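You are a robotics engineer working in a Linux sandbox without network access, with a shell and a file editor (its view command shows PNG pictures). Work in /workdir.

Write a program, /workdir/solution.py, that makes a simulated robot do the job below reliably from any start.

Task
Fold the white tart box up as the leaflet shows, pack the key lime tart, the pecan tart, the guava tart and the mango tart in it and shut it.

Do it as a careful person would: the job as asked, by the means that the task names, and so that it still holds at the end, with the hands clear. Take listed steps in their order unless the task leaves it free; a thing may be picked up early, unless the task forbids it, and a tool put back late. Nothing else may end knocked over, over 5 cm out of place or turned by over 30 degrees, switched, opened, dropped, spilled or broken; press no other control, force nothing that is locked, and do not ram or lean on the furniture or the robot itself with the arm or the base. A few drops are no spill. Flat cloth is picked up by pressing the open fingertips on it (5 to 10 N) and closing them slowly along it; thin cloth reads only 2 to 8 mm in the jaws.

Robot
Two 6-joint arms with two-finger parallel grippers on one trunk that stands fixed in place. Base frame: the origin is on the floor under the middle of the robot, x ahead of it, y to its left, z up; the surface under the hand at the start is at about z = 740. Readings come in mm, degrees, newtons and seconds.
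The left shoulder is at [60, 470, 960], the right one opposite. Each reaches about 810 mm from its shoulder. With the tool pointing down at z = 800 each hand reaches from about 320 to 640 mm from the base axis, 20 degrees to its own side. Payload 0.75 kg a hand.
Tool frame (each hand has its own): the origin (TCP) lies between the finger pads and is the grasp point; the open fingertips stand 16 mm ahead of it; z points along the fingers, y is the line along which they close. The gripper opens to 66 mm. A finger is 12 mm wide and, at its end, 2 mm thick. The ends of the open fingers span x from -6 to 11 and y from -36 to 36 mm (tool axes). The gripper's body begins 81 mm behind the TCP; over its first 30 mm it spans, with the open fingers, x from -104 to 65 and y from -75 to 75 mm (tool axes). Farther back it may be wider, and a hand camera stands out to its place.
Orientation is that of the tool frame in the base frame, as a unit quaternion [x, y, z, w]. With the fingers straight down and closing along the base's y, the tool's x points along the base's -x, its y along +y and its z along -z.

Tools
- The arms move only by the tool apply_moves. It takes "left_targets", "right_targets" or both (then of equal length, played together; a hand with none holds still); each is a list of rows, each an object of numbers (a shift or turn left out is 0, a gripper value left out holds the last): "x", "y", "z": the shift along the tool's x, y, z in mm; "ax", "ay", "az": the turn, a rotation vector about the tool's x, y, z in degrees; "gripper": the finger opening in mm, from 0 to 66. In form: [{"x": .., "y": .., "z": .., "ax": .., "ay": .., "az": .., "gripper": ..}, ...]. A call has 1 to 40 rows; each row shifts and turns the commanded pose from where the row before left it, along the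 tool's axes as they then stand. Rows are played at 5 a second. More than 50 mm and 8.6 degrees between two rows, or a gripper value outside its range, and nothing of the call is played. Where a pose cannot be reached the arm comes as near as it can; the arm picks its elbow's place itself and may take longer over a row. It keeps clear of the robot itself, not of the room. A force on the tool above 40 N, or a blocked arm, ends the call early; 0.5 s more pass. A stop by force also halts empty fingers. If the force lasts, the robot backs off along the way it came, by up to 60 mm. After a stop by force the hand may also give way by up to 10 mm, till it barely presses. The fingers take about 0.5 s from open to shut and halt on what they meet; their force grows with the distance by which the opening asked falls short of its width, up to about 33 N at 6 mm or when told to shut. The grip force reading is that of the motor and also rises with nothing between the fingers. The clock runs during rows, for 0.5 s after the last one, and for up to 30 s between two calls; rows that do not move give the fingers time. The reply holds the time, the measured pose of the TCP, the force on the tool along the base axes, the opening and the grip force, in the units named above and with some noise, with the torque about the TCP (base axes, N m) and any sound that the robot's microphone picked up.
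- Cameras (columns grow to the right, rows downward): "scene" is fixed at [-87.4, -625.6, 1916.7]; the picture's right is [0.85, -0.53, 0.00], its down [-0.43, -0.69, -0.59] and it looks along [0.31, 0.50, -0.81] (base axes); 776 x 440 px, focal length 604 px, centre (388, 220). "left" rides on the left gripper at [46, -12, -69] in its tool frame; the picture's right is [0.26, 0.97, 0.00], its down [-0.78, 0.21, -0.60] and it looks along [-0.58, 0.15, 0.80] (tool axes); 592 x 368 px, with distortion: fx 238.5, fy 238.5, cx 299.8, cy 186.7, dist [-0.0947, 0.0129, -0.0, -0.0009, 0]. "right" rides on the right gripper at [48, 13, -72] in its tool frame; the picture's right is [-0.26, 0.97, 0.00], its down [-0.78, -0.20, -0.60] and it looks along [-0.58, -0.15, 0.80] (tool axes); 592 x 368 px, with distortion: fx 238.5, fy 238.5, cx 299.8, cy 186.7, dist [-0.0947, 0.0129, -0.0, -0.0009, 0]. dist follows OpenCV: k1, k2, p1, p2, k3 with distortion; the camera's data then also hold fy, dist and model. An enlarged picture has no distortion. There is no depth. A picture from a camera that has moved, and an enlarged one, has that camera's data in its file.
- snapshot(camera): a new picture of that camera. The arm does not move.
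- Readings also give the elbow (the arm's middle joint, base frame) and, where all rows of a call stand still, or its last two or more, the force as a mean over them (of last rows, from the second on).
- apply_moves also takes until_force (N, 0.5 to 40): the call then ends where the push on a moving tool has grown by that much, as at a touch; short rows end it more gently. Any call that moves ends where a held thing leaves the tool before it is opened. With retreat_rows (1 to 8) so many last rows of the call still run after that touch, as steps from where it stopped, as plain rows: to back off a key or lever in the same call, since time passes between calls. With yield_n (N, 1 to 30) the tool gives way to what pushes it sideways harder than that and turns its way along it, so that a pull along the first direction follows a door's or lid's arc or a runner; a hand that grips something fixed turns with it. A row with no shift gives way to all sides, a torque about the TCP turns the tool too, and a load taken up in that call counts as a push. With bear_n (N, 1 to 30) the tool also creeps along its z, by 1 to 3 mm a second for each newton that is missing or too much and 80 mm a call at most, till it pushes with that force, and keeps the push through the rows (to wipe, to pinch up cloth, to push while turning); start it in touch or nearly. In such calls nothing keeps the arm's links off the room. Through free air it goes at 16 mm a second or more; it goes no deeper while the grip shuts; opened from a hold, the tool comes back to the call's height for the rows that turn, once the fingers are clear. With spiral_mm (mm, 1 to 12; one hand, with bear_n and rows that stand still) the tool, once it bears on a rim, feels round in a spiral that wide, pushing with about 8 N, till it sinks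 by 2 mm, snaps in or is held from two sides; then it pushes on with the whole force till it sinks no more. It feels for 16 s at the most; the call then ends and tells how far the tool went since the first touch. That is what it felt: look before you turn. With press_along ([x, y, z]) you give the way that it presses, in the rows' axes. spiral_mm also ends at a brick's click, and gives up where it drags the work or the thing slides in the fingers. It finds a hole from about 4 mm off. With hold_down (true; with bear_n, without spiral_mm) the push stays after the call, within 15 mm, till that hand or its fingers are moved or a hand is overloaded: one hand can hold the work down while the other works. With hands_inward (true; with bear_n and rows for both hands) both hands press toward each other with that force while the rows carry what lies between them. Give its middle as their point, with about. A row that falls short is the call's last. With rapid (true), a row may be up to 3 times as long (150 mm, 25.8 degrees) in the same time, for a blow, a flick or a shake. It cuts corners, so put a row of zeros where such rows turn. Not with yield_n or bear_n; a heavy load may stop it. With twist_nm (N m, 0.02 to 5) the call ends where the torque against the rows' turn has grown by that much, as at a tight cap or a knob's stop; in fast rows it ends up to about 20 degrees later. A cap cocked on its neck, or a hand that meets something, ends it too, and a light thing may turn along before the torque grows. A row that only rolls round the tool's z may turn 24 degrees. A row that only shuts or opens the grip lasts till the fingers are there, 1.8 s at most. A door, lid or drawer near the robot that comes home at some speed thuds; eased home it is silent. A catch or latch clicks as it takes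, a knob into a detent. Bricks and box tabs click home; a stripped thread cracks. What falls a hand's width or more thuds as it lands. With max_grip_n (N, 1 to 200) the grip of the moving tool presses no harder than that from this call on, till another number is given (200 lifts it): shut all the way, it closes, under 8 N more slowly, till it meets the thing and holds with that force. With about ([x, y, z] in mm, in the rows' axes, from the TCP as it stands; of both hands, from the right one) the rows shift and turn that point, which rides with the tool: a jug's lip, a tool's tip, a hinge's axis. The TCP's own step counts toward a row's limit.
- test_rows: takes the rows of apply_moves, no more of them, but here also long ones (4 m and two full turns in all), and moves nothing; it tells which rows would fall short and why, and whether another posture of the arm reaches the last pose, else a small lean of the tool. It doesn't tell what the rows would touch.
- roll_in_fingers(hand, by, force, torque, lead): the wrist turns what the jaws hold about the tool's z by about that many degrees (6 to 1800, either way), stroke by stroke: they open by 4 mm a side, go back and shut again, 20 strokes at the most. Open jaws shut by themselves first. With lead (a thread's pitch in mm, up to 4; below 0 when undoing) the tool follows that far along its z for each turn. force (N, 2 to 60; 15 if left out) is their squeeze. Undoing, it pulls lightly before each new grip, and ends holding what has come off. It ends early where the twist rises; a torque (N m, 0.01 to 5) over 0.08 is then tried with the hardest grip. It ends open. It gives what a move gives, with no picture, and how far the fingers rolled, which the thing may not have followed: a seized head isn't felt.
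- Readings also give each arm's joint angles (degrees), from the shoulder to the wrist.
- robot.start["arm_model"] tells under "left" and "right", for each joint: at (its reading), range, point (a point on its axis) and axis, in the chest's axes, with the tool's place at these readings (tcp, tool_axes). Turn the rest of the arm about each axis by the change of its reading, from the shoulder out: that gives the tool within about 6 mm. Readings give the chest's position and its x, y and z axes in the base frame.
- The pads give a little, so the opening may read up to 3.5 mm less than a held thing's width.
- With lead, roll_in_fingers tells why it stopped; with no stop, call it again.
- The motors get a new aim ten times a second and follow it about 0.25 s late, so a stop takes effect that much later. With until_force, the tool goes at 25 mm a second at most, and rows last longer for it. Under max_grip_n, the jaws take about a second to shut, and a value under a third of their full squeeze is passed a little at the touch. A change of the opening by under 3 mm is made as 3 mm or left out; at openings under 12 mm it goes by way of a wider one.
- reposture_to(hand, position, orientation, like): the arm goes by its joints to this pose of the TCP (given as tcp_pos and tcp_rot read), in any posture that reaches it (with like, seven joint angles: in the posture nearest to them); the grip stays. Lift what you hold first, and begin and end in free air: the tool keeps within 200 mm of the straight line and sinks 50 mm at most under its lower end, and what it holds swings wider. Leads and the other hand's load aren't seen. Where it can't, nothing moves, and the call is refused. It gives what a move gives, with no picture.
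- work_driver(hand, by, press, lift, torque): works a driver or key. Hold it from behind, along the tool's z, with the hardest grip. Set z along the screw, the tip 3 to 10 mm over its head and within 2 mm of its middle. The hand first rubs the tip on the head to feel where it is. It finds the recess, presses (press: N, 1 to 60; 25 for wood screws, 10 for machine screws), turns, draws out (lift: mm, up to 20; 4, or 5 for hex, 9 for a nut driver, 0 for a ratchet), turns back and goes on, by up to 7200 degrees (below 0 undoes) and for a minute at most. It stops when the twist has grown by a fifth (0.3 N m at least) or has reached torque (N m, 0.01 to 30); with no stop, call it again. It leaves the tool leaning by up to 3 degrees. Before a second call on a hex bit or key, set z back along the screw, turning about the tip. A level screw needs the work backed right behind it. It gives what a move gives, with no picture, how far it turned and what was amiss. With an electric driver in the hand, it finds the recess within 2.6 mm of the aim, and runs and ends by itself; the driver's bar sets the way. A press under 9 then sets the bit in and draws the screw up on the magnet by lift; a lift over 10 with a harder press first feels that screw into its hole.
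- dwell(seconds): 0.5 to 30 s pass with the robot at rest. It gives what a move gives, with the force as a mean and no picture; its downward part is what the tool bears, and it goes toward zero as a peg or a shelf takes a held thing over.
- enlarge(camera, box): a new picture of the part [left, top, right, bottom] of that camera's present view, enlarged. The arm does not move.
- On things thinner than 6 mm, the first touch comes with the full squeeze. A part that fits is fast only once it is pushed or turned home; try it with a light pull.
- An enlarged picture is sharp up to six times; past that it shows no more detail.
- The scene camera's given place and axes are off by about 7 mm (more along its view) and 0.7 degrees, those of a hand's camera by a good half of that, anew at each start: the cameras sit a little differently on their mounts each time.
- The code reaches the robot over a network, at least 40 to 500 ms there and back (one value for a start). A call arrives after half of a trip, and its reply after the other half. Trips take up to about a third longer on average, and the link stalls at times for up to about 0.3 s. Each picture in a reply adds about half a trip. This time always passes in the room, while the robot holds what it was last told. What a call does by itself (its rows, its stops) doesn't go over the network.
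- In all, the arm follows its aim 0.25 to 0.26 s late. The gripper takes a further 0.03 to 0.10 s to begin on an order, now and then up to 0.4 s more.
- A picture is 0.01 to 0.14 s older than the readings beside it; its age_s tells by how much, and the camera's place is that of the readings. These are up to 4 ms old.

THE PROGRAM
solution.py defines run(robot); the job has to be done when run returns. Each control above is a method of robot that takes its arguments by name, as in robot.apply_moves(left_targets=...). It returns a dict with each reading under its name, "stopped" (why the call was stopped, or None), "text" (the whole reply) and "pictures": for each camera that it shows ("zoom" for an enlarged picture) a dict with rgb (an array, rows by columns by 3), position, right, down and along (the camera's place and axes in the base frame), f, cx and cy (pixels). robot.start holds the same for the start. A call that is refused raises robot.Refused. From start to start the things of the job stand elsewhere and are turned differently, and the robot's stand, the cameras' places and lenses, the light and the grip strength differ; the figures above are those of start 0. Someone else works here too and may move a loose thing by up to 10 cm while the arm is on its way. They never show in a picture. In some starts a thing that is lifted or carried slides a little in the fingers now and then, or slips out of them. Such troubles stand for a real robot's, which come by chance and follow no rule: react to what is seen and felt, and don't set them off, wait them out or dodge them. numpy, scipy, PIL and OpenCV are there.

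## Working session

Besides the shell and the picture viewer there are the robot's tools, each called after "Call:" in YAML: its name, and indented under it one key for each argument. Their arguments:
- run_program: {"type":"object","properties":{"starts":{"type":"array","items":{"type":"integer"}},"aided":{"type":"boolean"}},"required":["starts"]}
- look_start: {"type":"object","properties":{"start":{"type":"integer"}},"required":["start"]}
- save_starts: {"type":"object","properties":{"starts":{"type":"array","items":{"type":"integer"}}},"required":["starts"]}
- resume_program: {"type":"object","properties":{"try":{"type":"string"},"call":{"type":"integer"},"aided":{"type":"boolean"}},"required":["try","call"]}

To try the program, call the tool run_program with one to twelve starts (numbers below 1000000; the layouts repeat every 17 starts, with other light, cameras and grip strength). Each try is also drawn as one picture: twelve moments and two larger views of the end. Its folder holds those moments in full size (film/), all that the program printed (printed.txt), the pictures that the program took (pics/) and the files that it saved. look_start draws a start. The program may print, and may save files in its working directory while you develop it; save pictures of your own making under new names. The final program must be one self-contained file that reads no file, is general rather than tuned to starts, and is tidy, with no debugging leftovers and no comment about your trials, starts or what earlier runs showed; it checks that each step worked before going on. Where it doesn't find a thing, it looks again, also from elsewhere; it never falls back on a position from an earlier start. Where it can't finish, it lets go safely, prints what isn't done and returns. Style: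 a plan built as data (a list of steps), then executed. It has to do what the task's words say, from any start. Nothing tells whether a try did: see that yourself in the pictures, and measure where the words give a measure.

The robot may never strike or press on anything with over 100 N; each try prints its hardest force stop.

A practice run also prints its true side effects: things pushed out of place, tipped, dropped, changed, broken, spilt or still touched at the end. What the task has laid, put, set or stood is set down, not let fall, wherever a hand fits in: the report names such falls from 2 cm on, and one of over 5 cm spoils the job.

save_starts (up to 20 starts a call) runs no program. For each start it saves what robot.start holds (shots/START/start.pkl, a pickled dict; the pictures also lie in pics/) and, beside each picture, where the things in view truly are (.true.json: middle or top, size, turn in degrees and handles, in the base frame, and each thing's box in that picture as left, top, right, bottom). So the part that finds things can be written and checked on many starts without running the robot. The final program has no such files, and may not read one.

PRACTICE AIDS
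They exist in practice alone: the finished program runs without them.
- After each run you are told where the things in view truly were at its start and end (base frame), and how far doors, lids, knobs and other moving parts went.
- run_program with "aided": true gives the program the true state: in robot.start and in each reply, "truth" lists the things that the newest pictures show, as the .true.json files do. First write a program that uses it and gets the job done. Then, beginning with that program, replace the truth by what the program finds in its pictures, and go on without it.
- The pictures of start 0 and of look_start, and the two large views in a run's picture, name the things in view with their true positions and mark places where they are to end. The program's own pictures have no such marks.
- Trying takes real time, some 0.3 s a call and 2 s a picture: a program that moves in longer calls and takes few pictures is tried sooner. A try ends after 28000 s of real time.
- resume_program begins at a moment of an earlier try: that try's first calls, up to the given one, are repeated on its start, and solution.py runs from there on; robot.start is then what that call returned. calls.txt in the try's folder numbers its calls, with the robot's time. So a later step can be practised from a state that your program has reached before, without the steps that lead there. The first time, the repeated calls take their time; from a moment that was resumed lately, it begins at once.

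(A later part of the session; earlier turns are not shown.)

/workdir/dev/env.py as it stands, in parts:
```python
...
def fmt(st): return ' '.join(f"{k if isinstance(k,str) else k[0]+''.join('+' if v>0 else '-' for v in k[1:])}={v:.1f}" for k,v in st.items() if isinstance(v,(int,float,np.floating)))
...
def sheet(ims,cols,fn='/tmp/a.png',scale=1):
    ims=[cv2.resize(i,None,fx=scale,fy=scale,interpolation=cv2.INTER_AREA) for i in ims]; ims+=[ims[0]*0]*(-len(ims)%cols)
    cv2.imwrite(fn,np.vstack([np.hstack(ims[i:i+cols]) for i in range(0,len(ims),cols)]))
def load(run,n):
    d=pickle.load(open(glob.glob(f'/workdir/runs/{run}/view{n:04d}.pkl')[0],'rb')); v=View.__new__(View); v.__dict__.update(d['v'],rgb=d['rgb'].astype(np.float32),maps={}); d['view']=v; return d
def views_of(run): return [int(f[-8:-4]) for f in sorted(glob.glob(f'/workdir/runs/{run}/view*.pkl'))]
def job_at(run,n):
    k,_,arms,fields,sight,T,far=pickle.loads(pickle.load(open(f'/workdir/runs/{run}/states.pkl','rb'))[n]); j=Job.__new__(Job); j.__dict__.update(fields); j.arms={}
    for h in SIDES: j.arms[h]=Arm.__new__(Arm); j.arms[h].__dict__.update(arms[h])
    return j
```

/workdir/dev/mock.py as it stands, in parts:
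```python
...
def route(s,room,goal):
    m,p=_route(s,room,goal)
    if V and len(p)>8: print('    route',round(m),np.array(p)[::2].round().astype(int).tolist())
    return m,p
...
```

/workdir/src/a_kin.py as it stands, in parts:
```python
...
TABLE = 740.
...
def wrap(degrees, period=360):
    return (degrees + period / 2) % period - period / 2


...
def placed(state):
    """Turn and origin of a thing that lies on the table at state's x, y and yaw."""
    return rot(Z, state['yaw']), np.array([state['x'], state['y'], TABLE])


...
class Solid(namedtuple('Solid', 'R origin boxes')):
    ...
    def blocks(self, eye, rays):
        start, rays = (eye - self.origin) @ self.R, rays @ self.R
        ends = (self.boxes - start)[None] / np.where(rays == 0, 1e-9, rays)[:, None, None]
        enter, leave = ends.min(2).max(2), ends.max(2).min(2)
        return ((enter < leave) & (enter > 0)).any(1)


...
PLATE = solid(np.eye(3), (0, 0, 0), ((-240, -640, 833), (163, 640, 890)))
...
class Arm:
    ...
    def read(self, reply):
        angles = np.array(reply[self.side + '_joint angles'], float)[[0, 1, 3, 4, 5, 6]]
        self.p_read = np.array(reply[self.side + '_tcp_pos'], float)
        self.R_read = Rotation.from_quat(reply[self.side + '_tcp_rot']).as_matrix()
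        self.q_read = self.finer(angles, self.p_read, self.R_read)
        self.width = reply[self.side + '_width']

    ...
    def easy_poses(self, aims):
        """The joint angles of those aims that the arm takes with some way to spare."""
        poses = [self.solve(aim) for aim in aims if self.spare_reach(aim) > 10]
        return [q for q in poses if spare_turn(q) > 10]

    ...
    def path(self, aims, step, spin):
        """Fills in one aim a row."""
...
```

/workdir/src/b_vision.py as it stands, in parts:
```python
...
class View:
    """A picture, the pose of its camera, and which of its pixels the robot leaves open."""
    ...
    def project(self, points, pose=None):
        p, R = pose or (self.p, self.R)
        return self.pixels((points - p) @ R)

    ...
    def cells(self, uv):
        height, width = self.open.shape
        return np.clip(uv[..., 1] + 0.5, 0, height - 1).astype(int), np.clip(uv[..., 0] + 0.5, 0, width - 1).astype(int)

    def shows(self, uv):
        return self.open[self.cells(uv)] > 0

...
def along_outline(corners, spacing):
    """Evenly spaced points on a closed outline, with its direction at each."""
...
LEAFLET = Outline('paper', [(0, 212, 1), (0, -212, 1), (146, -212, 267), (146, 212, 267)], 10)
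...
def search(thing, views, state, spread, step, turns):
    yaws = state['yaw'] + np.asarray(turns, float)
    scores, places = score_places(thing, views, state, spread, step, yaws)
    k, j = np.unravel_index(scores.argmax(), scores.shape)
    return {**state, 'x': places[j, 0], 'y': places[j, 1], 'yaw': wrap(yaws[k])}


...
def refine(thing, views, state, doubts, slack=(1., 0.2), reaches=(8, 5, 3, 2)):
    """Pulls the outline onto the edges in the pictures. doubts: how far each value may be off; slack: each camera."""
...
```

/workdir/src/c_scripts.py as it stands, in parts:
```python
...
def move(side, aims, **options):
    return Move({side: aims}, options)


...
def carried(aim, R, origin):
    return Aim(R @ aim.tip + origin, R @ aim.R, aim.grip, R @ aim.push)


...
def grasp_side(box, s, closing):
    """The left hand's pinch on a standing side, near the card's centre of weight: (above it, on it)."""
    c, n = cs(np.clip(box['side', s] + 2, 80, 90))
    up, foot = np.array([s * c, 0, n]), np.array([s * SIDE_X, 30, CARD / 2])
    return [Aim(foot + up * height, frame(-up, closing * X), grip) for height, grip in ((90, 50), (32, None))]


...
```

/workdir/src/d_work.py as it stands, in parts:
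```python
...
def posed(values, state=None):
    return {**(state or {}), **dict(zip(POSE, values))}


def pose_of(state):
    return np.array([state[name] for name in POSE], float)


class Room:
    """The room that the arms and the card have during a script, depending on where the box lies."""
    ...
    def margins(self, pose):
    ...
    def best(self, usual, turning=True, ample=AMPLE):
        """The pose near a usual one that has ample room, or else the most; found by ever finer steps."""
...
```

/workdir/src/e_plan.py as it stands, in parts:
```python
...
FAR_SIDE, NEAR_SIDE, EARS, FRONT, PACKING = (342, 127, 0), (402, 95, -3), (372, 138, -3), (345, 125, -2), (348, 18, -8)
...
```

View /workdir/runs/077_start202/film.png

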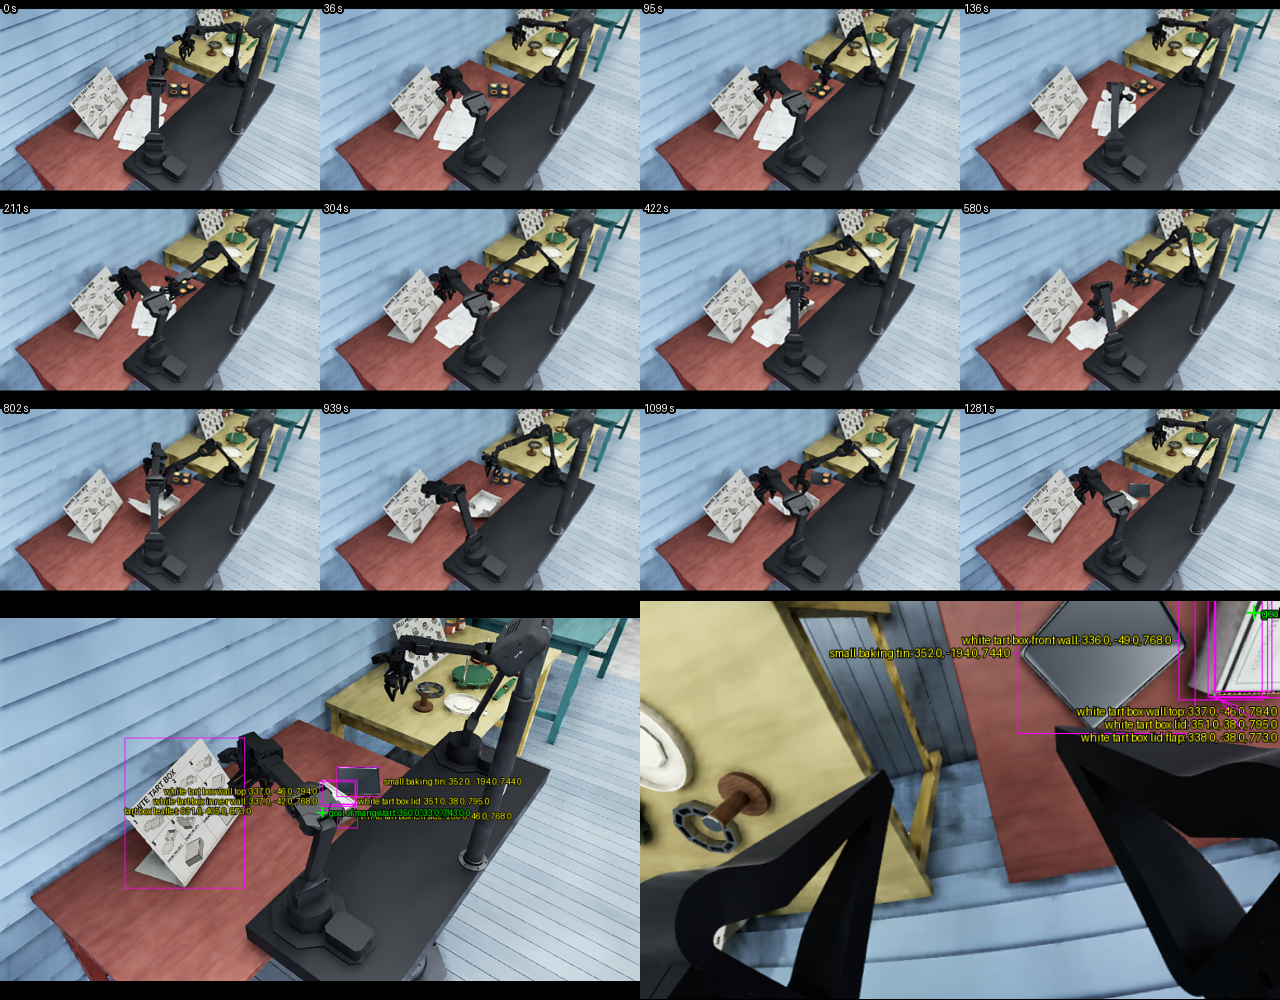

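```bash
cd /workdir; ls runs/077_start202/film; cat > /tmp/l.py <<'E'
exec(open('/workdir/dev/env.py').read())
fs=sorted(glob.glob('runs/077_start202/film/*'))
ims=[cv2.imread(f) for f in fs if f.endswith(('png','jpg'))]
print([i.shape for i in ims][:2])
sheet([i[130:360,100:480] for i in ims[:12]],4)
run='077_start202'
for n in views_of(run):
    if n>200: break
    d=load(run,n); v=d['view']
    if d['leaflet'] and v.side:
        s=search(LEAFLET,[v],d['leaflet'],(70,70),5,[0]); f=refine(LEAFLET,[v],s,{'x':8,'y':8,'yaw':3})
        if f.count>15 and f.share>.6: print(n,d['step'],v.side,round(f.share,2),f.count,fmt(f.state))
E
python3 /tmp/l.py
```

```text
00_0s.png
01_36s.png
02_95s.png
03_136s.png
04_211s.png
05_304s.png
06_422s.png
07_580s.png
08_802s.png
09_939s.png
10_1099s.png
11_1281s.png
[(400, 640, 3), (400, 640, 3)]
26 measure the leaflet left 1.0 86 x=543.8 y=332.2 yaw=16.8
28 measure the leaflet left 1.0 84 x=542.6 y=331.0 yaw=16.8
119 raise a side right 0.75 46 x=549.6 y=383.5 yaw=18.0
134 raise a side right 0.67 16 x=542.0 y=387.0 yaw=15.9
138 fold an ear in left 1.0 17 x=545.7 y=377.5 yaw=17.4
156 fold an ear in right 1.0 31 x=549.6 y=390.7 yaw=17.2
192 fold an ear in right 0.86 31 x=546.4 y=395.7 yaw=17.1
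```

View /tmp/a.png

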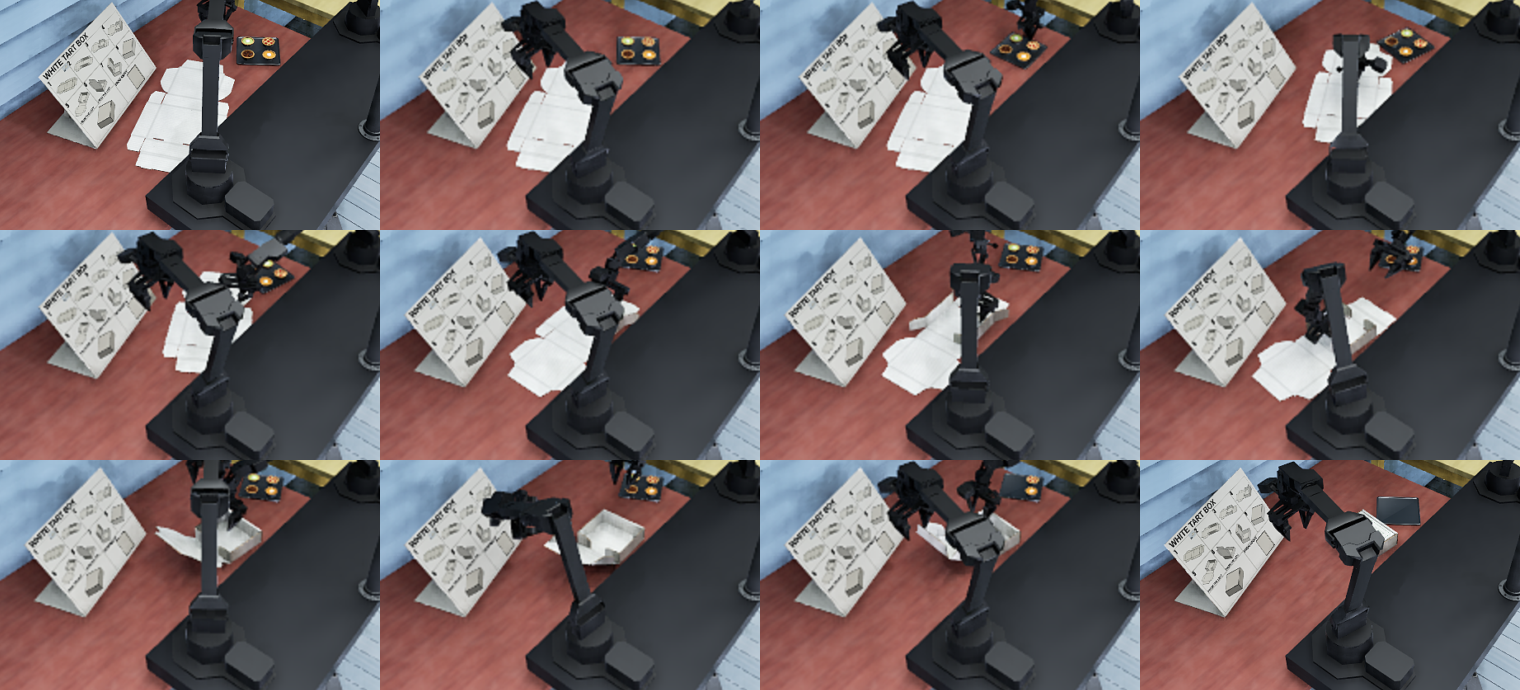

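```bash
cd /workdir; sed -n '/STEP 8/,/STEP 9/p' runs/077_start202/log.txt | cut -c1-170; cat > /tmp/l.py <<'E'
exec(open('/workdir/dev/env.py').read())
for run,n in (('077_start202',105),('077_start212',None),('076_start134',None)):
    st=pickle.load(open(f'runs/{run}/states.pkl','rb'))
    n=[k for k in st if pickle.loads(st[k])[0] in (8,)][0]
    j=job_at(run,n); print(run,fmt(j.leaflet),fmt(j.tin),pose_of(j.box))
    goal=np.array(FAR_SIDE,float); turned=wrap(goal[2]-j.box['yaw'])
    for s,closing,more in itertools.product([s for s in (1,-1) if j.box['side',s]>70],(1,-1),(turned,turned-np.sign(turned)*360)):
        above,on=grasp_side(j.box,s,closing); room=Room(j,[move('left',[above,on])],220)
        start=j.arms['left'].easy_poses([carried(on,*placed(j.box))])
        if start and abs(more)<230 and abs(start[0][5]+more)<200:
            least,poses=j.route(room,np.r_[goal[:2],j.box['yaw']+more]); print(s,closing,round(more),round(least))
            if run=='077_start202':
                for p in poses: print('   ',p,room.margins(p))
E
python3 /tmp/l.py; cat dev/mock.py | head -70
```

```text
#105 t=262 STEP 8 turn the lid to the left
#105 t=262 CARRY [ 330.3  140.8 -148.6] -> [342. 127.   0.]
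#106 t=270    go R [274.8 443.7 300.8] e=[ 3.5 -0.8  0.8] w=65.5 | x=326 y=140 yaw=-149
#107 t=271    go L [-91.   29.4  92.6] e=[ 0.4 -0.6  1.1] w=49.9 | x=326 y=140 yaw=-149
#108 t=271   refine box left 0.95/122 [ 330.8  139.6 -148.5] moved [ 0.6 -1.1  0.2] err x=+4.7 y=-0.4 yaw=+0.1
#109 t=272    go L [-90.8  30.6  34.2] e=[0.6 0.6 0.7] w=49.9 | x=326 y=140 yaw=-149
#110 t=274    go L [-91.7  29.9  31.8] e=[-0.3 -0.1 -1.7] w=2.1 | x=327 y=141 yaw=-149
#112 t=288    go L [ 58.5 -55.9  32.6] e=[-1.  -0.6 -0.9] w=2.1 | ear--=-29 x=339 y=130 yaw=0
#113 t=289    go L [ 58.8 -56.4  32.4] e=[-0.7 -1.  -1.1] w=2.1 | ear--=-29 x=338 y=131 yaw=1
#114 t=290    go L [ 59.4 -55.4  33.6] e=[-0.2 -0.1  0.1] w=2.1 | ear--=-29 x=338 y=129 yaw=0
#115 t=291    go L [-90.5  29.7  34.3] e=[ 0.9 -0.3  0.8] w=35.9 | ear--=-29 x=338 y=129 yaw=0
#116 t=292    go L [-91.2  30.6  91.4] e=[ 0.2  0.6 -0.1] w=35.9 | ear--=-29 x=338 y=129 yaw=0
#116 t=292   -> ok 
#116 t=292 STEP 9 raise a side
077_start202 x=543.3 y=331.5 yaw=16.9 x=355.4 y=-198.7 yaw=1.8 [ 330.3  140.8 -148.6]
-1 1 -211 -20
    [ 330.8  140.2 -158.2] [ 22.   22.   22.  110.8 180.7  46.1 126.4 126.6 220.6  -3. ]
    [ 331.3  139.5 -167.8] [ 22.   22.   22.  111.3 180.5  54.8 130.7 126.5 202.9  -3. ]
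    [ 331.9  138.9 -177.5] [ 22.   22.   22.  111.9 179.7  57.9 135.6 109.1 187.9  -3. ]
    [ 332.4  138.3 -187.1] [ 22.   22.   22.  112.4 173.5  40.4 144.2  96.  172.2  -3. ]
    [ 344.9  137.7 -196.7] [ 22.   22.   22.  124.9 177.3  14.9 146.2  74.5 158.9  -3. ]
    [ 375.9  137.  -206.3] [ 22.   22.   22.  155.9 199.4  13.4 135.7  29.  148.7  -3. ]
    [ 393.7  118.4 -215.9] [  9.5  22.   16.5 173.7 208.6   5.3 131.    6.7 129.   -3. ]
    [ 412.3  125.2 -225.5] [  5.1  22.   13.5 192.3 219.1  -1.8 123.1  -6.1 123.5  -3. ]
    [ 433.5  139.7 -235.1] [  7.1  22.   14.9 213.5 232.9  -6.7 115.3 -17.6 125.5   4.3]
    [ 446.5  127.7 -244.7] [ -2.1  22.    7.6 226.5 230.2 -11.  125.3 -18.  108.7  19.7]
    [ 453.8  125.1 -254.3] [  1.4  22.   10.6 233.8 217.7 -12.1 131.3 -19.6 102.8  56.4]
    [ 451.   111.1 -263.9] [  4.5  22.   13.  231.  197.1 -11.8 153.7 -19.9  95.9  80.9]
    [ 461.2   85.1 -273.5] [ -8.8  22.    0.6 241.2 190.1  -3.5 178.3 -14.2  77.2  83.2]
    [ 348.6  226.8 -283.1] [ 22.   22.   22.  128.6  60.1  12.8 227.6  14.1 206.7 189.8]
    [ 345.8  197.7 -292.7] [ 22.   22.   22.  125.8  43.5  20.3 251.5  31.6 189.3 148. ]
    [ 344.1  177.2 -302.4] [ 22.   22.   22.  124.1  31.5  36.1 272.8  50.5 183.7 119.8]
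    [ 343.   162.6 -312. ] [ 22.   22.   22.  123.   24.2  39.8 281.6  61.1 188.7  88.1]
    [ 346.5  152.3 -321.6] [ 22.   22.   22.  126.5  16.   54.5 281.9  70.3 186.7  67.3]
    [ 353.   144.8 -331.2] [ 22.   22.   22.  133.   14.1  78.7 277.7  78.2 188.4  55. ]
    [ 357.8  139.4 -340.8] [ 22.   22.   22.  137.8  15.2 105.7 273.9  91.  194.3  50.4]
    [ 357.2  135.4 -350.4] [ 22.   22.   22.  137.2  15.8 122.1 268.6  77.1 204.   51.6]
    [ 342.  127. -360.] [ 22.   22.   22.  122.    6.6  84.  275.8  56.2 211.2  48.5]
-1 -1 149 -3
    [ 329.   177.9 -138.7] [ 22.   22.   22.  109.  179.   39.2 115.7  48.3 265.9  13.5]
    [ 330.4  165.5 -128.8] [ 22.   22.   22.  110.4 174.5  16.8 122.5  16.8 277.9  22.4]
    [ 351.6  108.6 -118.9] [ 22.   22.   22.  131.6 183.1  13.7 127.   13.4 232.5  26.8]
    [ 350.7   68.5 -109. ] [ 22.   22.   22.  130.7 169.6  12.8 138.1  12.7 204.   13.3]
    [372.3  42.2 -99.1] [ 22.   22.   22.  152.3 178.9  39.2 131.4   1.2 187.8   4.7]
    [333.6  37.5 -89.2] [ 22.   22.   22.  113.6 128.3   7.1 174.2   2.4 193.   11.3]
    [346.8 -24.1 -79.3] [ 22.   22.   22.  126.8 126.2  12.8 192.2  14.1 138.9  -3. ]
    [354.3 -59.5 -69.4] [ 22.   22.   22.  134.3 119.9  16.  210.8  14.1 110.1  -3. ]
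    [ 379.7 -102.5  -59.5] [ 22.   22.   22.  159.7 133.6  42.3 219.5  13.   74.4  -3. ]
    [339.8 -84.9 -49.5] [ 22.   22.   22.  119.8  70.4  16.2 257.3  13.9  88.9  -3. ]
    [324.1 -52.9 -39.6] [ 22.   22.   22.  104.1  33.3  14.3 280.6  13.1 112.3  -3. ]
    [329.3   1.3 -29.7] [ 22.   22.   22.  109.3  20.7  25.8 282.9  18.1 154.9  -3. ]
    [337.2  38.9 -19.8] [ 22.   22.   22.  117.2  15.   44.2 286.3  27.  175.2  -3. ]
    [346.9 101.   -9.9] [ 22.   22.   22.  126.9  15.7  69.3 269.6  25.8 217.7  15.1]
    [342. 127.   0.] [ 22.   22.   22.  122.    6.6  84.  276.3  56.2 230.6  48.5]
077_start212 x=673.6 y=33.6 yaw=-2.2 x=514.8 y=-328.3 yaw=-7.4 [ 348.7  127.6 -167.4]
-1 1 -193 7
-1 -1 167 7
076_start134 x=538.6 y=331.9 yaw=17.2 x=353.7 y=-198.0 yaw=1.5 [ 325.5  145.4 -147.7]
-1 1 -212 -21
-1 -1 148 -3
# offline run of the planner with ideal perception: python3 dev/mock.py layout...
exec(open('/workdir/dev/env.py').read())
import traceback
L=pickle.load(open('/workdir/dev/layouts.pkl','rb')); V='-v' in sys.argv
NEXT={}
class Mock:
    class Refused(Exception): pass
    def __init__(s,k): s.start=pickle.load(open(f'/workdir/shots/{k}/start.pkl','rb')); s.t=0
    def apply_moves(s,**kw):
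        for h in SIDES:
            for r in kw.get(h+'_targets',[]):
                assert np.linalg.norm([r[k] for k in 'xyz'])<=50 and np.linalg.norm([r[k] for k in('ax','ay','az')])<=8.6
                if 'gripper' in r: J.arms[h].width=43 if kw.get('max_grip_n')==3.5 else max(1,r['gripper'])
        J.clicks+=kw.get('max_grip_n')==10; s.t+=0.2*len(kw.get('left_targets') or kw['right_targets'])+0.9
        for a in J.arms.values(): a.q_read=NEXT.get(a.side,a.q_read)
        return dict(stopped=None,text='heard: click' if kw.get('max_grip_n')==10 else '')
    def dwell(s,seconds): s.t+=seconds; return {}
def learn(s): s.q_read=s.q
Arm.learn=learn
_rows=Arm.rows
def rows(s,path):
    out=_rows(s,path); NEXT[s.side]=out[-1][1][0]
    if S['free']:
        return out
    o=J.other(s.side); things=[PLATE]+(leaflet_solids(J.leaflet) if J.leaflet else [])
    for r,st in out[::3]+out[-1:]:
        own=s.solids(st[0],r.get('gripper'))
        for n,g in (('fixed',gap(own,things)),('arms',gap(own,o.solids()) if not S['both'] else 99),('turn',spare_turn(st[0]))):
            if g<S['min'].get(n,(99,))[0]: S['min'][n]=(round(g),S['step'])
    return out
Arm.rows=rows
_go=Rig.go
def go(s,aims,*a,**k): S['both']=len(aims)>1; _go(s,aims,*a,**k)
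Rig.go=go
def look(s,creases=(),also=()):
    eyes=ON_LID if 20<s.box['back']<70 else ON_BASE; o=placed(s.box)[1]
    for side,(eye,t) in eyes.items():
        s.vantage(side,o+eye,o+t); d=np.linalg.norm(s.arms[side].camera(s.arms[side].q)[0]-o-eye)
        if d>5 and V: print('    vantage off',side,round(d))
    s.robot.t+=2; return True
Job.look=look; Job.glance=lambda s,side:None; Rig.view=lambda s,*a:None
_drag=Job.drag; _carry=Job.carry
def drag(s,goal):
    _drag(s,goal); d=goal-spot(s.box); s.box=posed(spot(s.box)+unit(d)*min(np.linalg.norm(d),110)*0.8,s.box); S['moves'].append('d')
    if V: print('    drag',pose_of(s.box))
def carry(s,goal,st):
    _carry(s,goal,st); S['moves'].append('c')
    if V: print('    carry',goal)
Job.drag,Job.carry=drag,carry
_route=Job.route
def route(s,room,goal):
    m,p=_route(s,room,goal)
    if V and len(p)>8: print('    route',round(m),np.array(p)[::2].round().astype(int).tolist())
    return m,p
Job.route=route
def find_leaflet(j): j.leaflet=L[K]['leaflet']
def find_blank(j): j.box={**dict.fromkeys(BOX.names[1:],0.),**L[K]['box']}
def calibrate_arms(j,n=5):
    ms=[]
    for side,arm in j.arms.items():
        j.retire(j.other(side).side)
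        qs=varied_poses(j,side,n); S['moves'].append(str(len(qs)))
        for q in qs:
            j.travel(side,Aim(*arm.tip(q),66)); v=View.__new__(View); v.side,v.q=side,q; ms.append(Match(v,0,0,0,0))
            if '-c' in sys.argv: print('    cal',side,q.round(),(arm.camera(q)[0]-placed(j.box)[1]).round())
    j.sightings.append((j.box,ms))
def measure_leaflet(j):
    R,origin=placed(j.leaflet); [j.view_from('left',(300,origin[1]+y,1000),origin+R@(40,y,80)) for y in (-90,90)]
def find_tin(j):
    next(over_tin(j)); j.tin=j.tin or dict(L[K]['tin']); j.tin_home=j.tin_home or j.tin
```

```bash
cd /workdir; cat > /tmp/l.py <<'E'
exec(open('/workdir/dev/env.py').read())
def route(self, room, goal, da, keep, ample):
    here = pose_of(self.box)
    count = int(max(np.linalg.norm(goal[:2] - here[:2]) / 50, abs(goal[2] - here[2]) / da)) + 1
    poses, aside = [], np.zeros(3)
    for k in range(1, count):
        direct = here + (goal - here) * k / count
        poses.append(room.best(direct + keep * aside, False, ample))
        aside = poses[-1] - direct
    return [here]+poses + [goal]
for run in ('077_start202','077_start212'):
    st=pickle.load(open(f'runs/{run}/states.pkl','rb'))
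    n=[k for k in st if pickle.loads(st[k])[0] in (8,)][0]
    j=job_at(run,n)
    if '202' in run: j.tin=posed((520,-310,0))
    goal=np.array(FAR_SIDE,float); turned=wrap(goal[2]-j.box['yaw'])
    for da,keep,ample in ((10,.7,15),(5,.9,15),(5,.9,22),(5,1,22),(10,.9,30)):
      for s,closing,more in itertools.product([s for s in (1,-1) if j.box['side',s]>70],(1,-1),(turned,turned-np.sign(turned)*360)):
        above,on=grasp_side(j.box,s,closing); room=Room(j,[move('left',[above,on])],220)
        start=j.arms['left'].easy_poses([carried(on,*placed(j.box))])
        if start and abs(more)<230 and abs(start[0][5]+more)<200:
            t=time.time(); P=route(j,room,np.r_[goal[:2],j.box['yaw']+more],da,keep,ample)
            M=np.array([room.margins(p) for a,b in zip(P,P[1:]) for p in np.linspace(a,b,6)])
            print(run,da,keep,ample,round(more),M.min(0).round(),'jump',round(max(np.linalg.norm((a-b)[:2]) for a,b in zip(P,P[1:]))),round(time.time()-t,1))
            if '-v' in sys.argv and more>0 and (da,keep,ample)==(5,.9,22): print(np.array(P).round().astype(int).tolist())
E
python3 /tmp/l.py -v
```

```text
077_start202 10 0.7 15 -211 [ -9.  22.   1. 110.   7. -27. 121. -23. 172.  45.] jump 181 0.7
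077_start202 10 0.7 15 149 [ 22.  22.  22. 102.   7.   8. 123.   6. 195.  14.] jump 63 0.6
077_start202 5 0.9 15 -211 [-11.  22.  -0. 110.   7. -16. 120. -22. 169.  45.] jump 48 1.2
077_start202 5 0.9 15 149 [ 22.  22.  22. 106.   7.  10. 123.   7. 195.  14.] jump 92 1.2
077_start202 5 0.9 22 -211 [ -3.  22.   7. 110.   7. -18. 116. -22. 178.  45.] jump 92 1.4
077_start202 5 0.9 22 149 [ 22.  22.  22. 110.   7.   8. 118.   5. 196.  16.] jump 107 1.2
[[330, 141, -149], [331, 140, -144], [335, 140, -139], [339, 143, -134], [343, 143, -129], [340, 128, -124], [360, 94, -119], [359, 76, -114], [361, 56, -109], [359, 38, -104], [355, 19, -99], [353, -2, -94], [353, -22, -89], [352, -43, -84], [355, -52, -79], [357, -54, -74], [360, -67, -69], [360, -88, -64], [348, -96, -59], [339, -104, -54], [337, -95, -50], [332, -90, -45], [331, -93, -40], [332, -71, -35], [333, -51, -30], [338, -34, -25], [345, -18, -20], [349, -4, -15], [352, 9, -10], [356, 21, -5], [342, 127, 0]]
077_start202 5 1 22 -211 [ -3.  22.   7. 110.   7. -14. 117. -22. 178.  45.] jump 118 1.2
077_start202 5 1 22 149 [ 22.  22.  22. 109.   7.   8. 118.   6. 196.  16.] jump 144 1.3
077_start202 10 0.9 30 -211 [-16.  22.  -1. 110.   7. -23. 113. -24. 168.  45.] jump 92 0.9
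077_start202 10 0.9 30 149 [ 22.  22.  22. 110.   7.   8. 113.   8. 197.  17.] jump 139 0.7
077_start212 10 0.7 15 -193 [ 14.  22.  17. 122.   7.  -3. 149.  13. 242.  39.] jump 59 0.6
077_start212 10 0.7 15 167 [ 22.  22.  22. 112.   7.   7. 184.  12. 275.  41.] jump 38 0.4
077_start212 5 0.9 15 -193 [ 14.  22.  17. 122.   7.   7. 145.  12. 239.  39.] jump 47 0.9
077_start212 5 0.9 15 167 [ 22.  22.  22. 111.   7.  12. 184.  14. 275.  41.] jump 20 0.7
077_start212 5 0.9 22 -193 [ 21.  22.  22. 122.   7.  16. 142.  19. 246.  39.] jump 42 0.9
077_start212 5 0.9 22 167 [ 22.  22.  22. 104.   7.  20. 184.  21. 275.  41.] jump 28 0.8
[[349, 128, -167], [348, 128, -162], [348, 128, -158], [348, 128, -153], [348, 128, -148], [348, 128, -143], [347, 128, -138], [347, 127, -133], [347, 127, -128], [341, 127, -123], [333, 143, -118], [328, 162, -113], [326, 178, -108], [324, 195, -103], [326, 210, -98], [332, 224, -94], [331, 236, -89], [328, 245, -84], [328, 242, -79], [329, 230, -74], [331, 220, -69], [332, 211, -64], [339, 204, -59], [347, 197, -54], [353, 190, -49], [352, 183, -44], [351, 178, -39], [350, 173, -34], [349, 168, -30], [348, 164, -25], [347, 160, -20], [349, 157, -15], [354, 154, -10], [357, 151, -5], [342, 127, 0]]
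077_start212 5 1 22 -193 [ 21.  22.  21. 122.   7.  17. 142.  20. 244.  39.] jump 178 0.8
077_start212 5 1 22 167 [ 22.  22.  22. 104.   7.  21. 184.  20. 275.  41.] jump 123 0.8
077_start212 10 0.9 30 -193 [ 22.  22.  22. 122.   7.  20. 137.  27. 250.  39.] jump 70 0.8
077_start212 10 0.9 30 167 [ 22.  22.  22.  98.   7.  25. 184.  25. 275.  41.] jump 79 0.7
```

```bash
cd /workdir; python3 - <<'E'
s=open('/tmp/l.py').read()
s=s.replace("    return [here]+poses + [goal]","""    poses=[here]+poses+[goal]
    for _ in range(IT):
        for k in range(1,count): poses[k]=room.best((poses[k-1]+poses[k+1])/2,False,ample)
    return poses""").replace("for da,keep,ample in ((10,.7,15),(5,.9,15),(5,.9,22),(5,1,22),(10,.9,30)):","for da,keep,ample,IT in ((5,.9,22,2),(5,.9,30,2),(5,.9,22,5),(10,.9,22,3)):").replace("print(run,da,keep,ample,","print(run,da,keep,ample,IT,np.array([p for a,b in zip(P,P[1:]) for p in np.linspace(a,b,6)])[M[:,7].argmin()].round(),").replace("(da,keep,ample)==(5,.9,22)","(da,ample,IT)==(5,22,2)")
open('/tmp/l.py','w').write(s)
E
python3 /tmp/l.py -v
```

```text
077_start202 5 0.9 22 2 [ 451.  144. -257.] -211 [-12.  22.   1. 110.   7. -32. 117. -22. 170.  45.] jump 218 2.8
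077_start202 5 0.9 22 2 [350. -95. -60.] 149 [ 22.  22.  22. 103.   7.   5. 117.   6. 195.  14.] jump 50 2.6
[[330, 141, -149], [333, 141, -144], [336, 143, -139], [341, 139, -134], [346, 127, -129], [353, 110, -124], [361, 92, -119], [360, 73, -114], [360, 55, -109], [358, 36, -104], [356, 17, -99], [355, -4, -94], [354, -24, -89], [353, -43, -84], [356, -56, -79], [359, -65, -74], [360, -76, -69], [360, -87, -64], [347, -96, -59], [323, -117, -54], [331, -101, -50], [332, -97, -45], [330, -92, -40], [332, -72, -35], [336, -54, -30], [340, -37, -25], [345, -21, -20], [349, -7, -15], [354, 30, -10], [356, 79, -5], [342, 127, 0]]
077_start202 5 0.9 30 2 [ 454.  107. -272.] -211 [  6.  22.  14. 100.   7. -37. 113. -23. 192.  45.] jump 209 4.6
077_start202 5 0.9 30 2 [351. -95. -60.] 149 [ 22.  22.  22. 110.   7.   9. 112.   5. 194.  14.] jump 54 3.3
077_start202 5 0.9 22 5 [ 451.  143. -257.] -211 [  5.  22.  13.  99.   7. -44. 116. -22. 209.  45.] jump 219 4.8
077_start202 5 0.9 22 5 [350. -94. -60.] 149 [ 22.  22.  22. 103.   7.   5. 118.   5. 195.  14.] jump 40 4.1
077_start202 10 0.9 22 3 [ 452.  125. -260.] -211 [  4.  22.  13. 110.   7. -36. 117. -21. 202.  43.] jump 190 1.9
077_start202 10 0.9 22 3 [351. -93. -61.] 149 [ 22.  22.  22. 110.   7.  10. 120.   9. 195.  15.] jump 63 1.7
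077_start212 5 0.9 22 2 [ 465.  252. -243.] -193 [ 22.  22.  22. 122.   7.  16. 141.  21. 252.  39.] jump 27 1.7
077_start212 5 0.9 22 2 [ 332.  166. -115.] 167 [ 22.  22.  22. 105.   7.  20. 184.  20. 275.  41.] jump 18 1.6
[[349, 128, -167], [348, 128, -162], [348, 128, -158], [348, 128, -153], [348, 128, -148], [348, 128, -143], [347, 128, -138], [346, 127, -133], [342, 131, -128], [340, 140, -123], [335, 156, -118], [330, 173, -113], [325, 184, -108], [325, 197, -103], [327, 211, -98], [327, 225, -94], [328, 240, -89], [328, 246, -84], [327, 242, -79], [329, 231, -74], [332, 222, -69], [336, 213, -64], [342, 205, -59], [346, 199, -54], [353, 192, -49], [352, 185, -44], [351, 179, -39], [350, 174, -34], [349, 169, -30], [349, 165, -25], [350, 161, -20], [352, 158, -15], [354, 149, -10], [356, 138, -5], [342, 127, 0]]
077_start212 5 0.9 30 2 [ 458.  289. -252.] -193 [ 22.  22.  22. 122.   7.  25. 136.  29. 257.  39.] jump 29 3.8
077_start212 5 0.9 30 2 [323. 266. -81.] 167 [ 22.  22.  22.  99.   7.  28. 184.  28. 275.  41.] jump 26 3.5
077_start212 5 0.9 22 5 [ 459.  261. -248.] -193 [ 22.  22.  22. 122.   7.  17. 141.  20. 258.  39.] jump 23 3.0
077_start212 5 0.9 22 5 [ 332.  174. -115.] 167 [ 22.  22.  22. 105.   7.  21. 184.  20. 275.  41.] jump 17 3.0
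077_start212 10 0.9 22 3 [ 460.  259. -248.] -193 [ 22.  22.  22. 122.   7.  11. 144.  19. 263.  39.] jump 37 1.1
077_start212 10 0.9 22 3 [ 331.  180. -114.] 167 [ 22.  22.  22. 105.   7.  18. 184.  20. 275.  41.] jump 27 1.4
```

```bash
cd /workdir; cat > /tmp/m.py <<'E'
exec(open('/workdir/dev/env.py').read())
# top-down mosaics of the table plane from hand views
def top(run):
    xs,ys=np.meshgrid(np.arange(850,0,-3.),np.arange(850,-700,-3.),indexing='ij'); P=np.stack([xs,ys,np.full_like(xs,TABLE)],-1); acc=[]
    for n in views_of(run)[2:60]+views_of(run)[-25:]:
        v=load(run,n)['view']; loc=(P-v.p)@v.R; uv=v.project(P); ok=(loc[...,2]>50)&v.shows(uv)&(np.abs(loc[...,0]/np.maximum(loc[...,2],1))<1.3)&(np.abs(loc[...,1]/np.maximum(loc[...,2],1))<.9)
        im=v.rgb[v.cells(uv)].astype(np.float16); im[~ok]=np.nan; acc.append(im)
    im=np.nan_to_num(np.nanmedian(np.array(acc),0).astype(np.float32)).astype(np.uint8)[...,::-1].copy()
    for y in range(-600,851,100): cv2.line(im,((850-y)//3,0),((850-y)//3,6),(0,255,255)); cv2.putText(im,str(y),((850-y)//3-12,16),0,.3,(0,255,255))
    for x in range(100,851,100): cv2.putText(im,str(x),(0,(850-x)//3+3),0,.3,(0,255,255))
    return im
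import warnings; warnings.simplefilter('ignore')
sheet([top(r) for r in ('077_start202','077_start212','077_start208','077_start201')],2)
E
python3 /tmp/m.py
```

```text
(no output)
```

View /tmp/a.png

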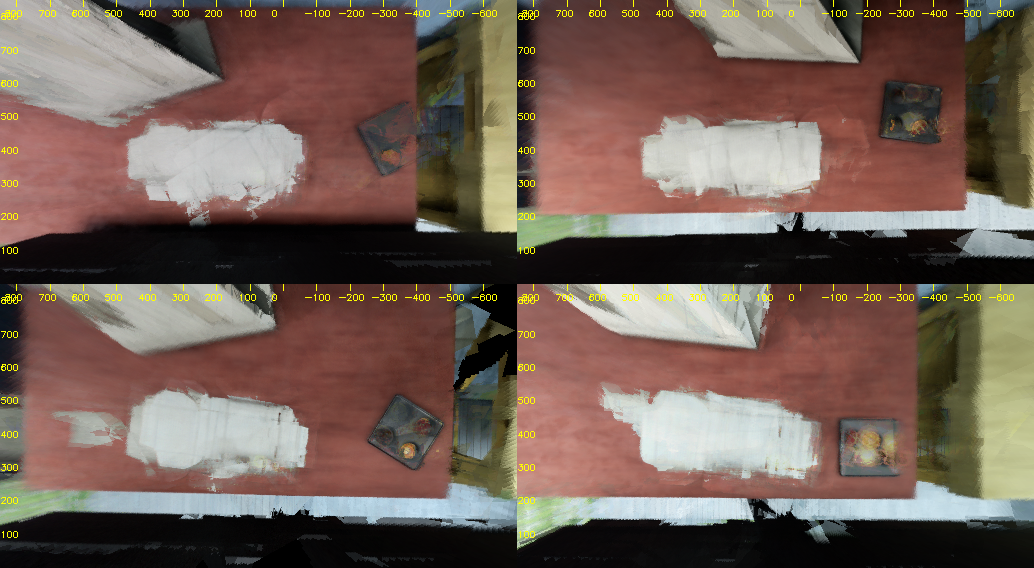

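```bash
cd /workdir; cat > /tmp/m.py <<'E'
exec(open('/workdir/dev/env.py').read())
c=[]
for run in sorted(glob.glob('runs/077_*')):
    run=os.path.basename(run)
    for n in views_of(run)[2:40]:
        d=pickle.load(open(f'runs/{run}/view{n:04d}.pkl','rb')); v=View.__new__(View); v.__dict__.update(d['v'])
        P=np.array([[60,0,745.]]); loc=((P-v.p)@v.R)[0]
        if v.side and loc[2]>0 and abs(loc[0]/loc[2])<.9 and abs(loc[1]/loc[2])<.6 and not PLATE.blocks(v.p,P-v.p)[0]: c.append((np.degrees(np.arctan2(v.p[2]-745,np.hypot(*(v.p[:2]-P[0,:2])))),run,n,v.p))
c.sort(key=lambda t:t[0]); ims=[]
for a,run,n,p in c[:6]:
    print(round(a),run,n,p); v=load(run,n)['view']; im=np.clip((v.rgb[...,::-1]/255)**.6*255,0,255).astype(np.uint8).copy()
    for r,col in ((130,(0,255,0)),(80,(0,255,255))):
        sq=np.array([(r,-r,745),(r,r,745),(-r,r,745),(-r,-r,745.)]); pts,_=along_outline(sq,8)
        for u in v.project(pts): cv2.circle(im,tuple(np.clip(u,-999,999).astype(int).tolist()),1,col,-1)
    ims.append(im)
sheet(ims,2)
E
python3 /tmp/m.py
```

```text
16 077_start203 11 [435.2 451.9 909.5]
19 077_start209 13 [375.6 319.  896.6]
19 077_start206 7 [445.9 243.5 899.6]
20 077_start209 5 [367.9 317.6 905. ]
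20 077_start201 69 [363.4 296.4 899.1]
20 077_start200 13 [472.9 107.5 904.2]
```

View /tmp/a.png

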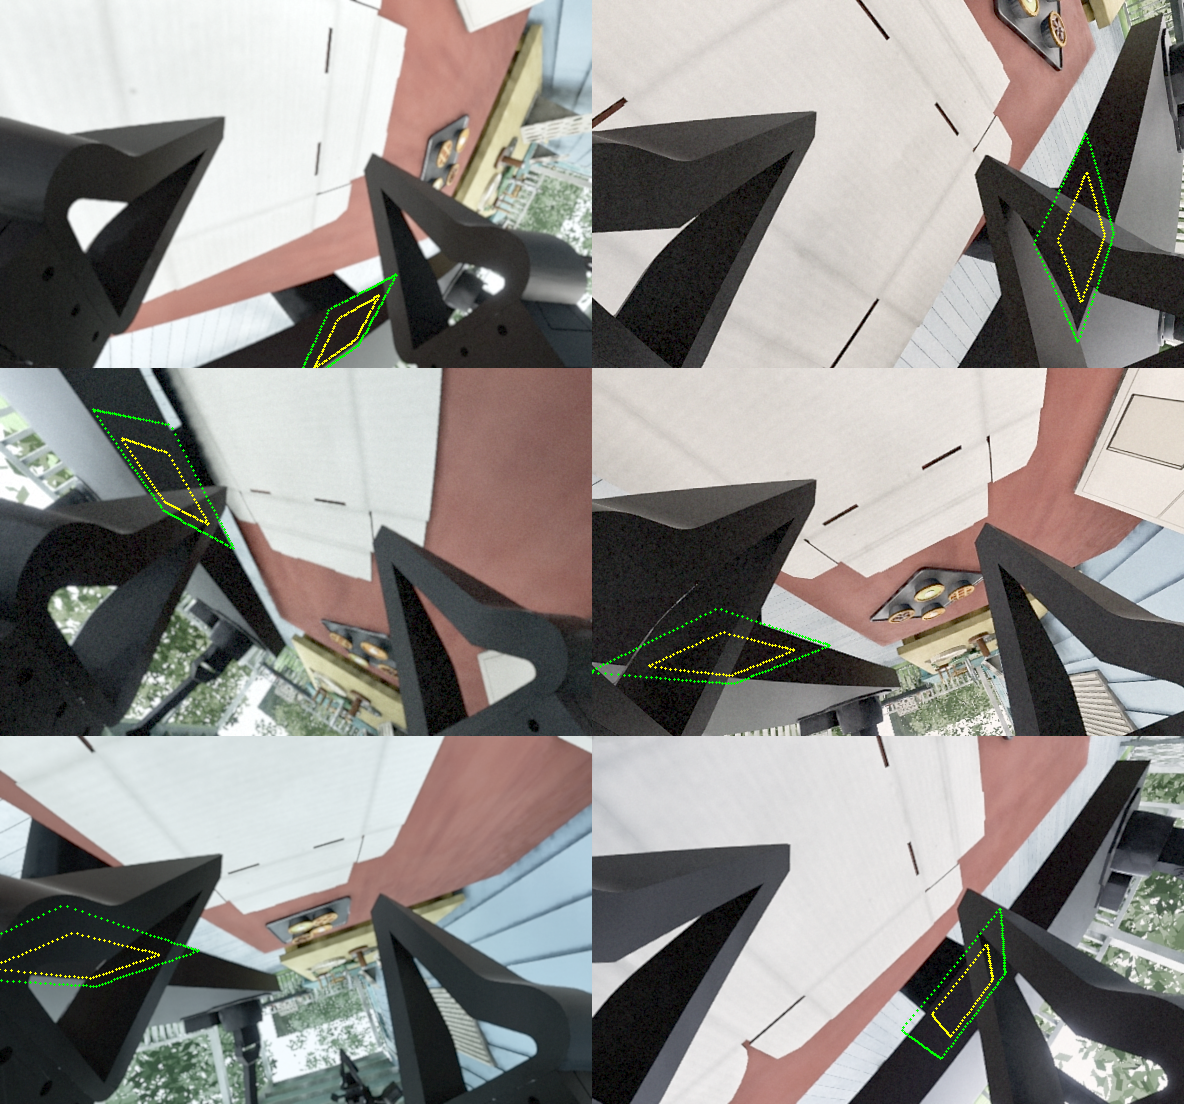

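```bash
cd /workdir; ls; wc -l src/*; cat /tmp/l.py; cat /tmp/m.py
```

```text
__pycache__
dev
pics
runs
shots
solution.py
src
start0
  431 src/a_kin.py
  455 src/b_vision.py
  419 src/c_scripts.py
  308 src/d_work.py
  461 src/e_plan.py
 2074 total
exec(open('/workdir/dev/env.py').read())
def route(self, room, goal, da, keep, ample):
    here = pose_of(self.box)
    count = int(max(np.linalg.norm(goal[:2] - here[:2]) / 50, abs(goal[2] - here[2]) / da)) + 1
    poses, aside = [], np.zeros(3)
    for k in range(1, count):
        direct = here + (goal - here) * k / count
        poses.append(room.best(direct + keep * aside, False, ample))
        aside = poses[-1] - direct
    poses=[here]+poses+[goal]
    for _ in range(IT):
        for k in range(1,count): poses[k]=room.best((poses[k-1]+poses[k+1])/2,False,ample)
    return poses
for run in ('077_start202','077_start212'):
    st=pickle.load(open(f'runs/{run}/states.pkl','rb'))
    n=[k for k in st if pickle.loads(st[k])[0] in (8,)][0]
    j=job_at(run,n)
    if '202' in run: j.tin=posed((520,-310,0))
    goal=np.array(FAR_SIDE,float); turned=wrap(goal[2]-j.box['yaw'])
    for da,keep,ample,IT in ((5,.9,22,2),(5,.9,30,2),(5,.9,22,5),(10,.9,22,3)):
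      for s,closing,more in itertools.product([s for s in (1,-1) if j.box['side',s]>70],(1,-1),(turned,turned-np.sign(turned)*360)):
        above,on=grasp_side(j.box,s,closing); room=Room(j,[move('left',[above,on])],220)
        start=j.arms['left'].easy_poses([carried(on,*placed(j.box))])
        if start and abs(more)<230 and abs(start[0][5]+more)<200:
            t=time.time(); P=route(j,room,np.r_[goal[:2],j.box['yaw']+more],da,keep,ample)
            M=np.array([room.margins(p) for a,b in zip(P,P[1:]) for p in np.linspace(a,b,6)])
            print(run,da,keep,ample,IT,np.array([p for a,b in zip(P,P[1:]) for p in np.linspace(a,b,6)])[M[:,7].argmin()].round(),round(more),M.min(0).round(),'jump',round(max(np.linalg.norm((a-b)[:2]) for a,b in zip(P,P[1:]))),round(time.time()-t,1))
            if '-v' in sys.argv and more>0 and (da,ample,IT)==(5,22,2): print(np.array(P).round().astype(int).tolist())
exec(open('/workdir/dev/env.py').read())
c=[]
for run in sorted(glob.glob('runs/077_*')):
    run=os.path.basename(run)
    for n in views_of(run)[2:40]:
        d=pickle.load(open(f'runs/{run}/view{n:04d}.pkl','rb')); v=View.__new__(View); v.__dict__.update(d['v'])
        P=np.array([[60,0,745.]]); loc=((P-v.p)@v.R)[0]
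        if v.side and loc[2]>0 and abs(loc[0]/loc[2])<.9 and abs(loc[1]/loc[2])<.6 and not PLATE.blocks(v.p,P-v.p)[0]: c.append((np.degrees(np.arctan2(v.p[2]-745,np.hypot(*(v.p[:2]-P[0,:2])))),run,n,v.p))
c.sort(key=lambda t:t[0]); ims=[]
for a,run,n,p in c[:6]:
    print(round(a),run,n,p); v=load(run,n)['view']; im=np.clip((v.rgb[...,::-1]/255)**.6*255,0,255).astype(np.uint8).copy()
    for r,col in ((130,(0,255,0)),(80,(0,255,255))):
        sq=np.array([(r,-r,745),(r,r,745),(-r,r,745),(-r,-r,745.)]); pts,_=along_outline(sq,8)
        for u in v.project(pts): cv2.circle(im,tuple(np.clip(u,-999,999).astype(int).tolist()),1,col,-1)
    ims.append(im)
sheet(ims,2)
```

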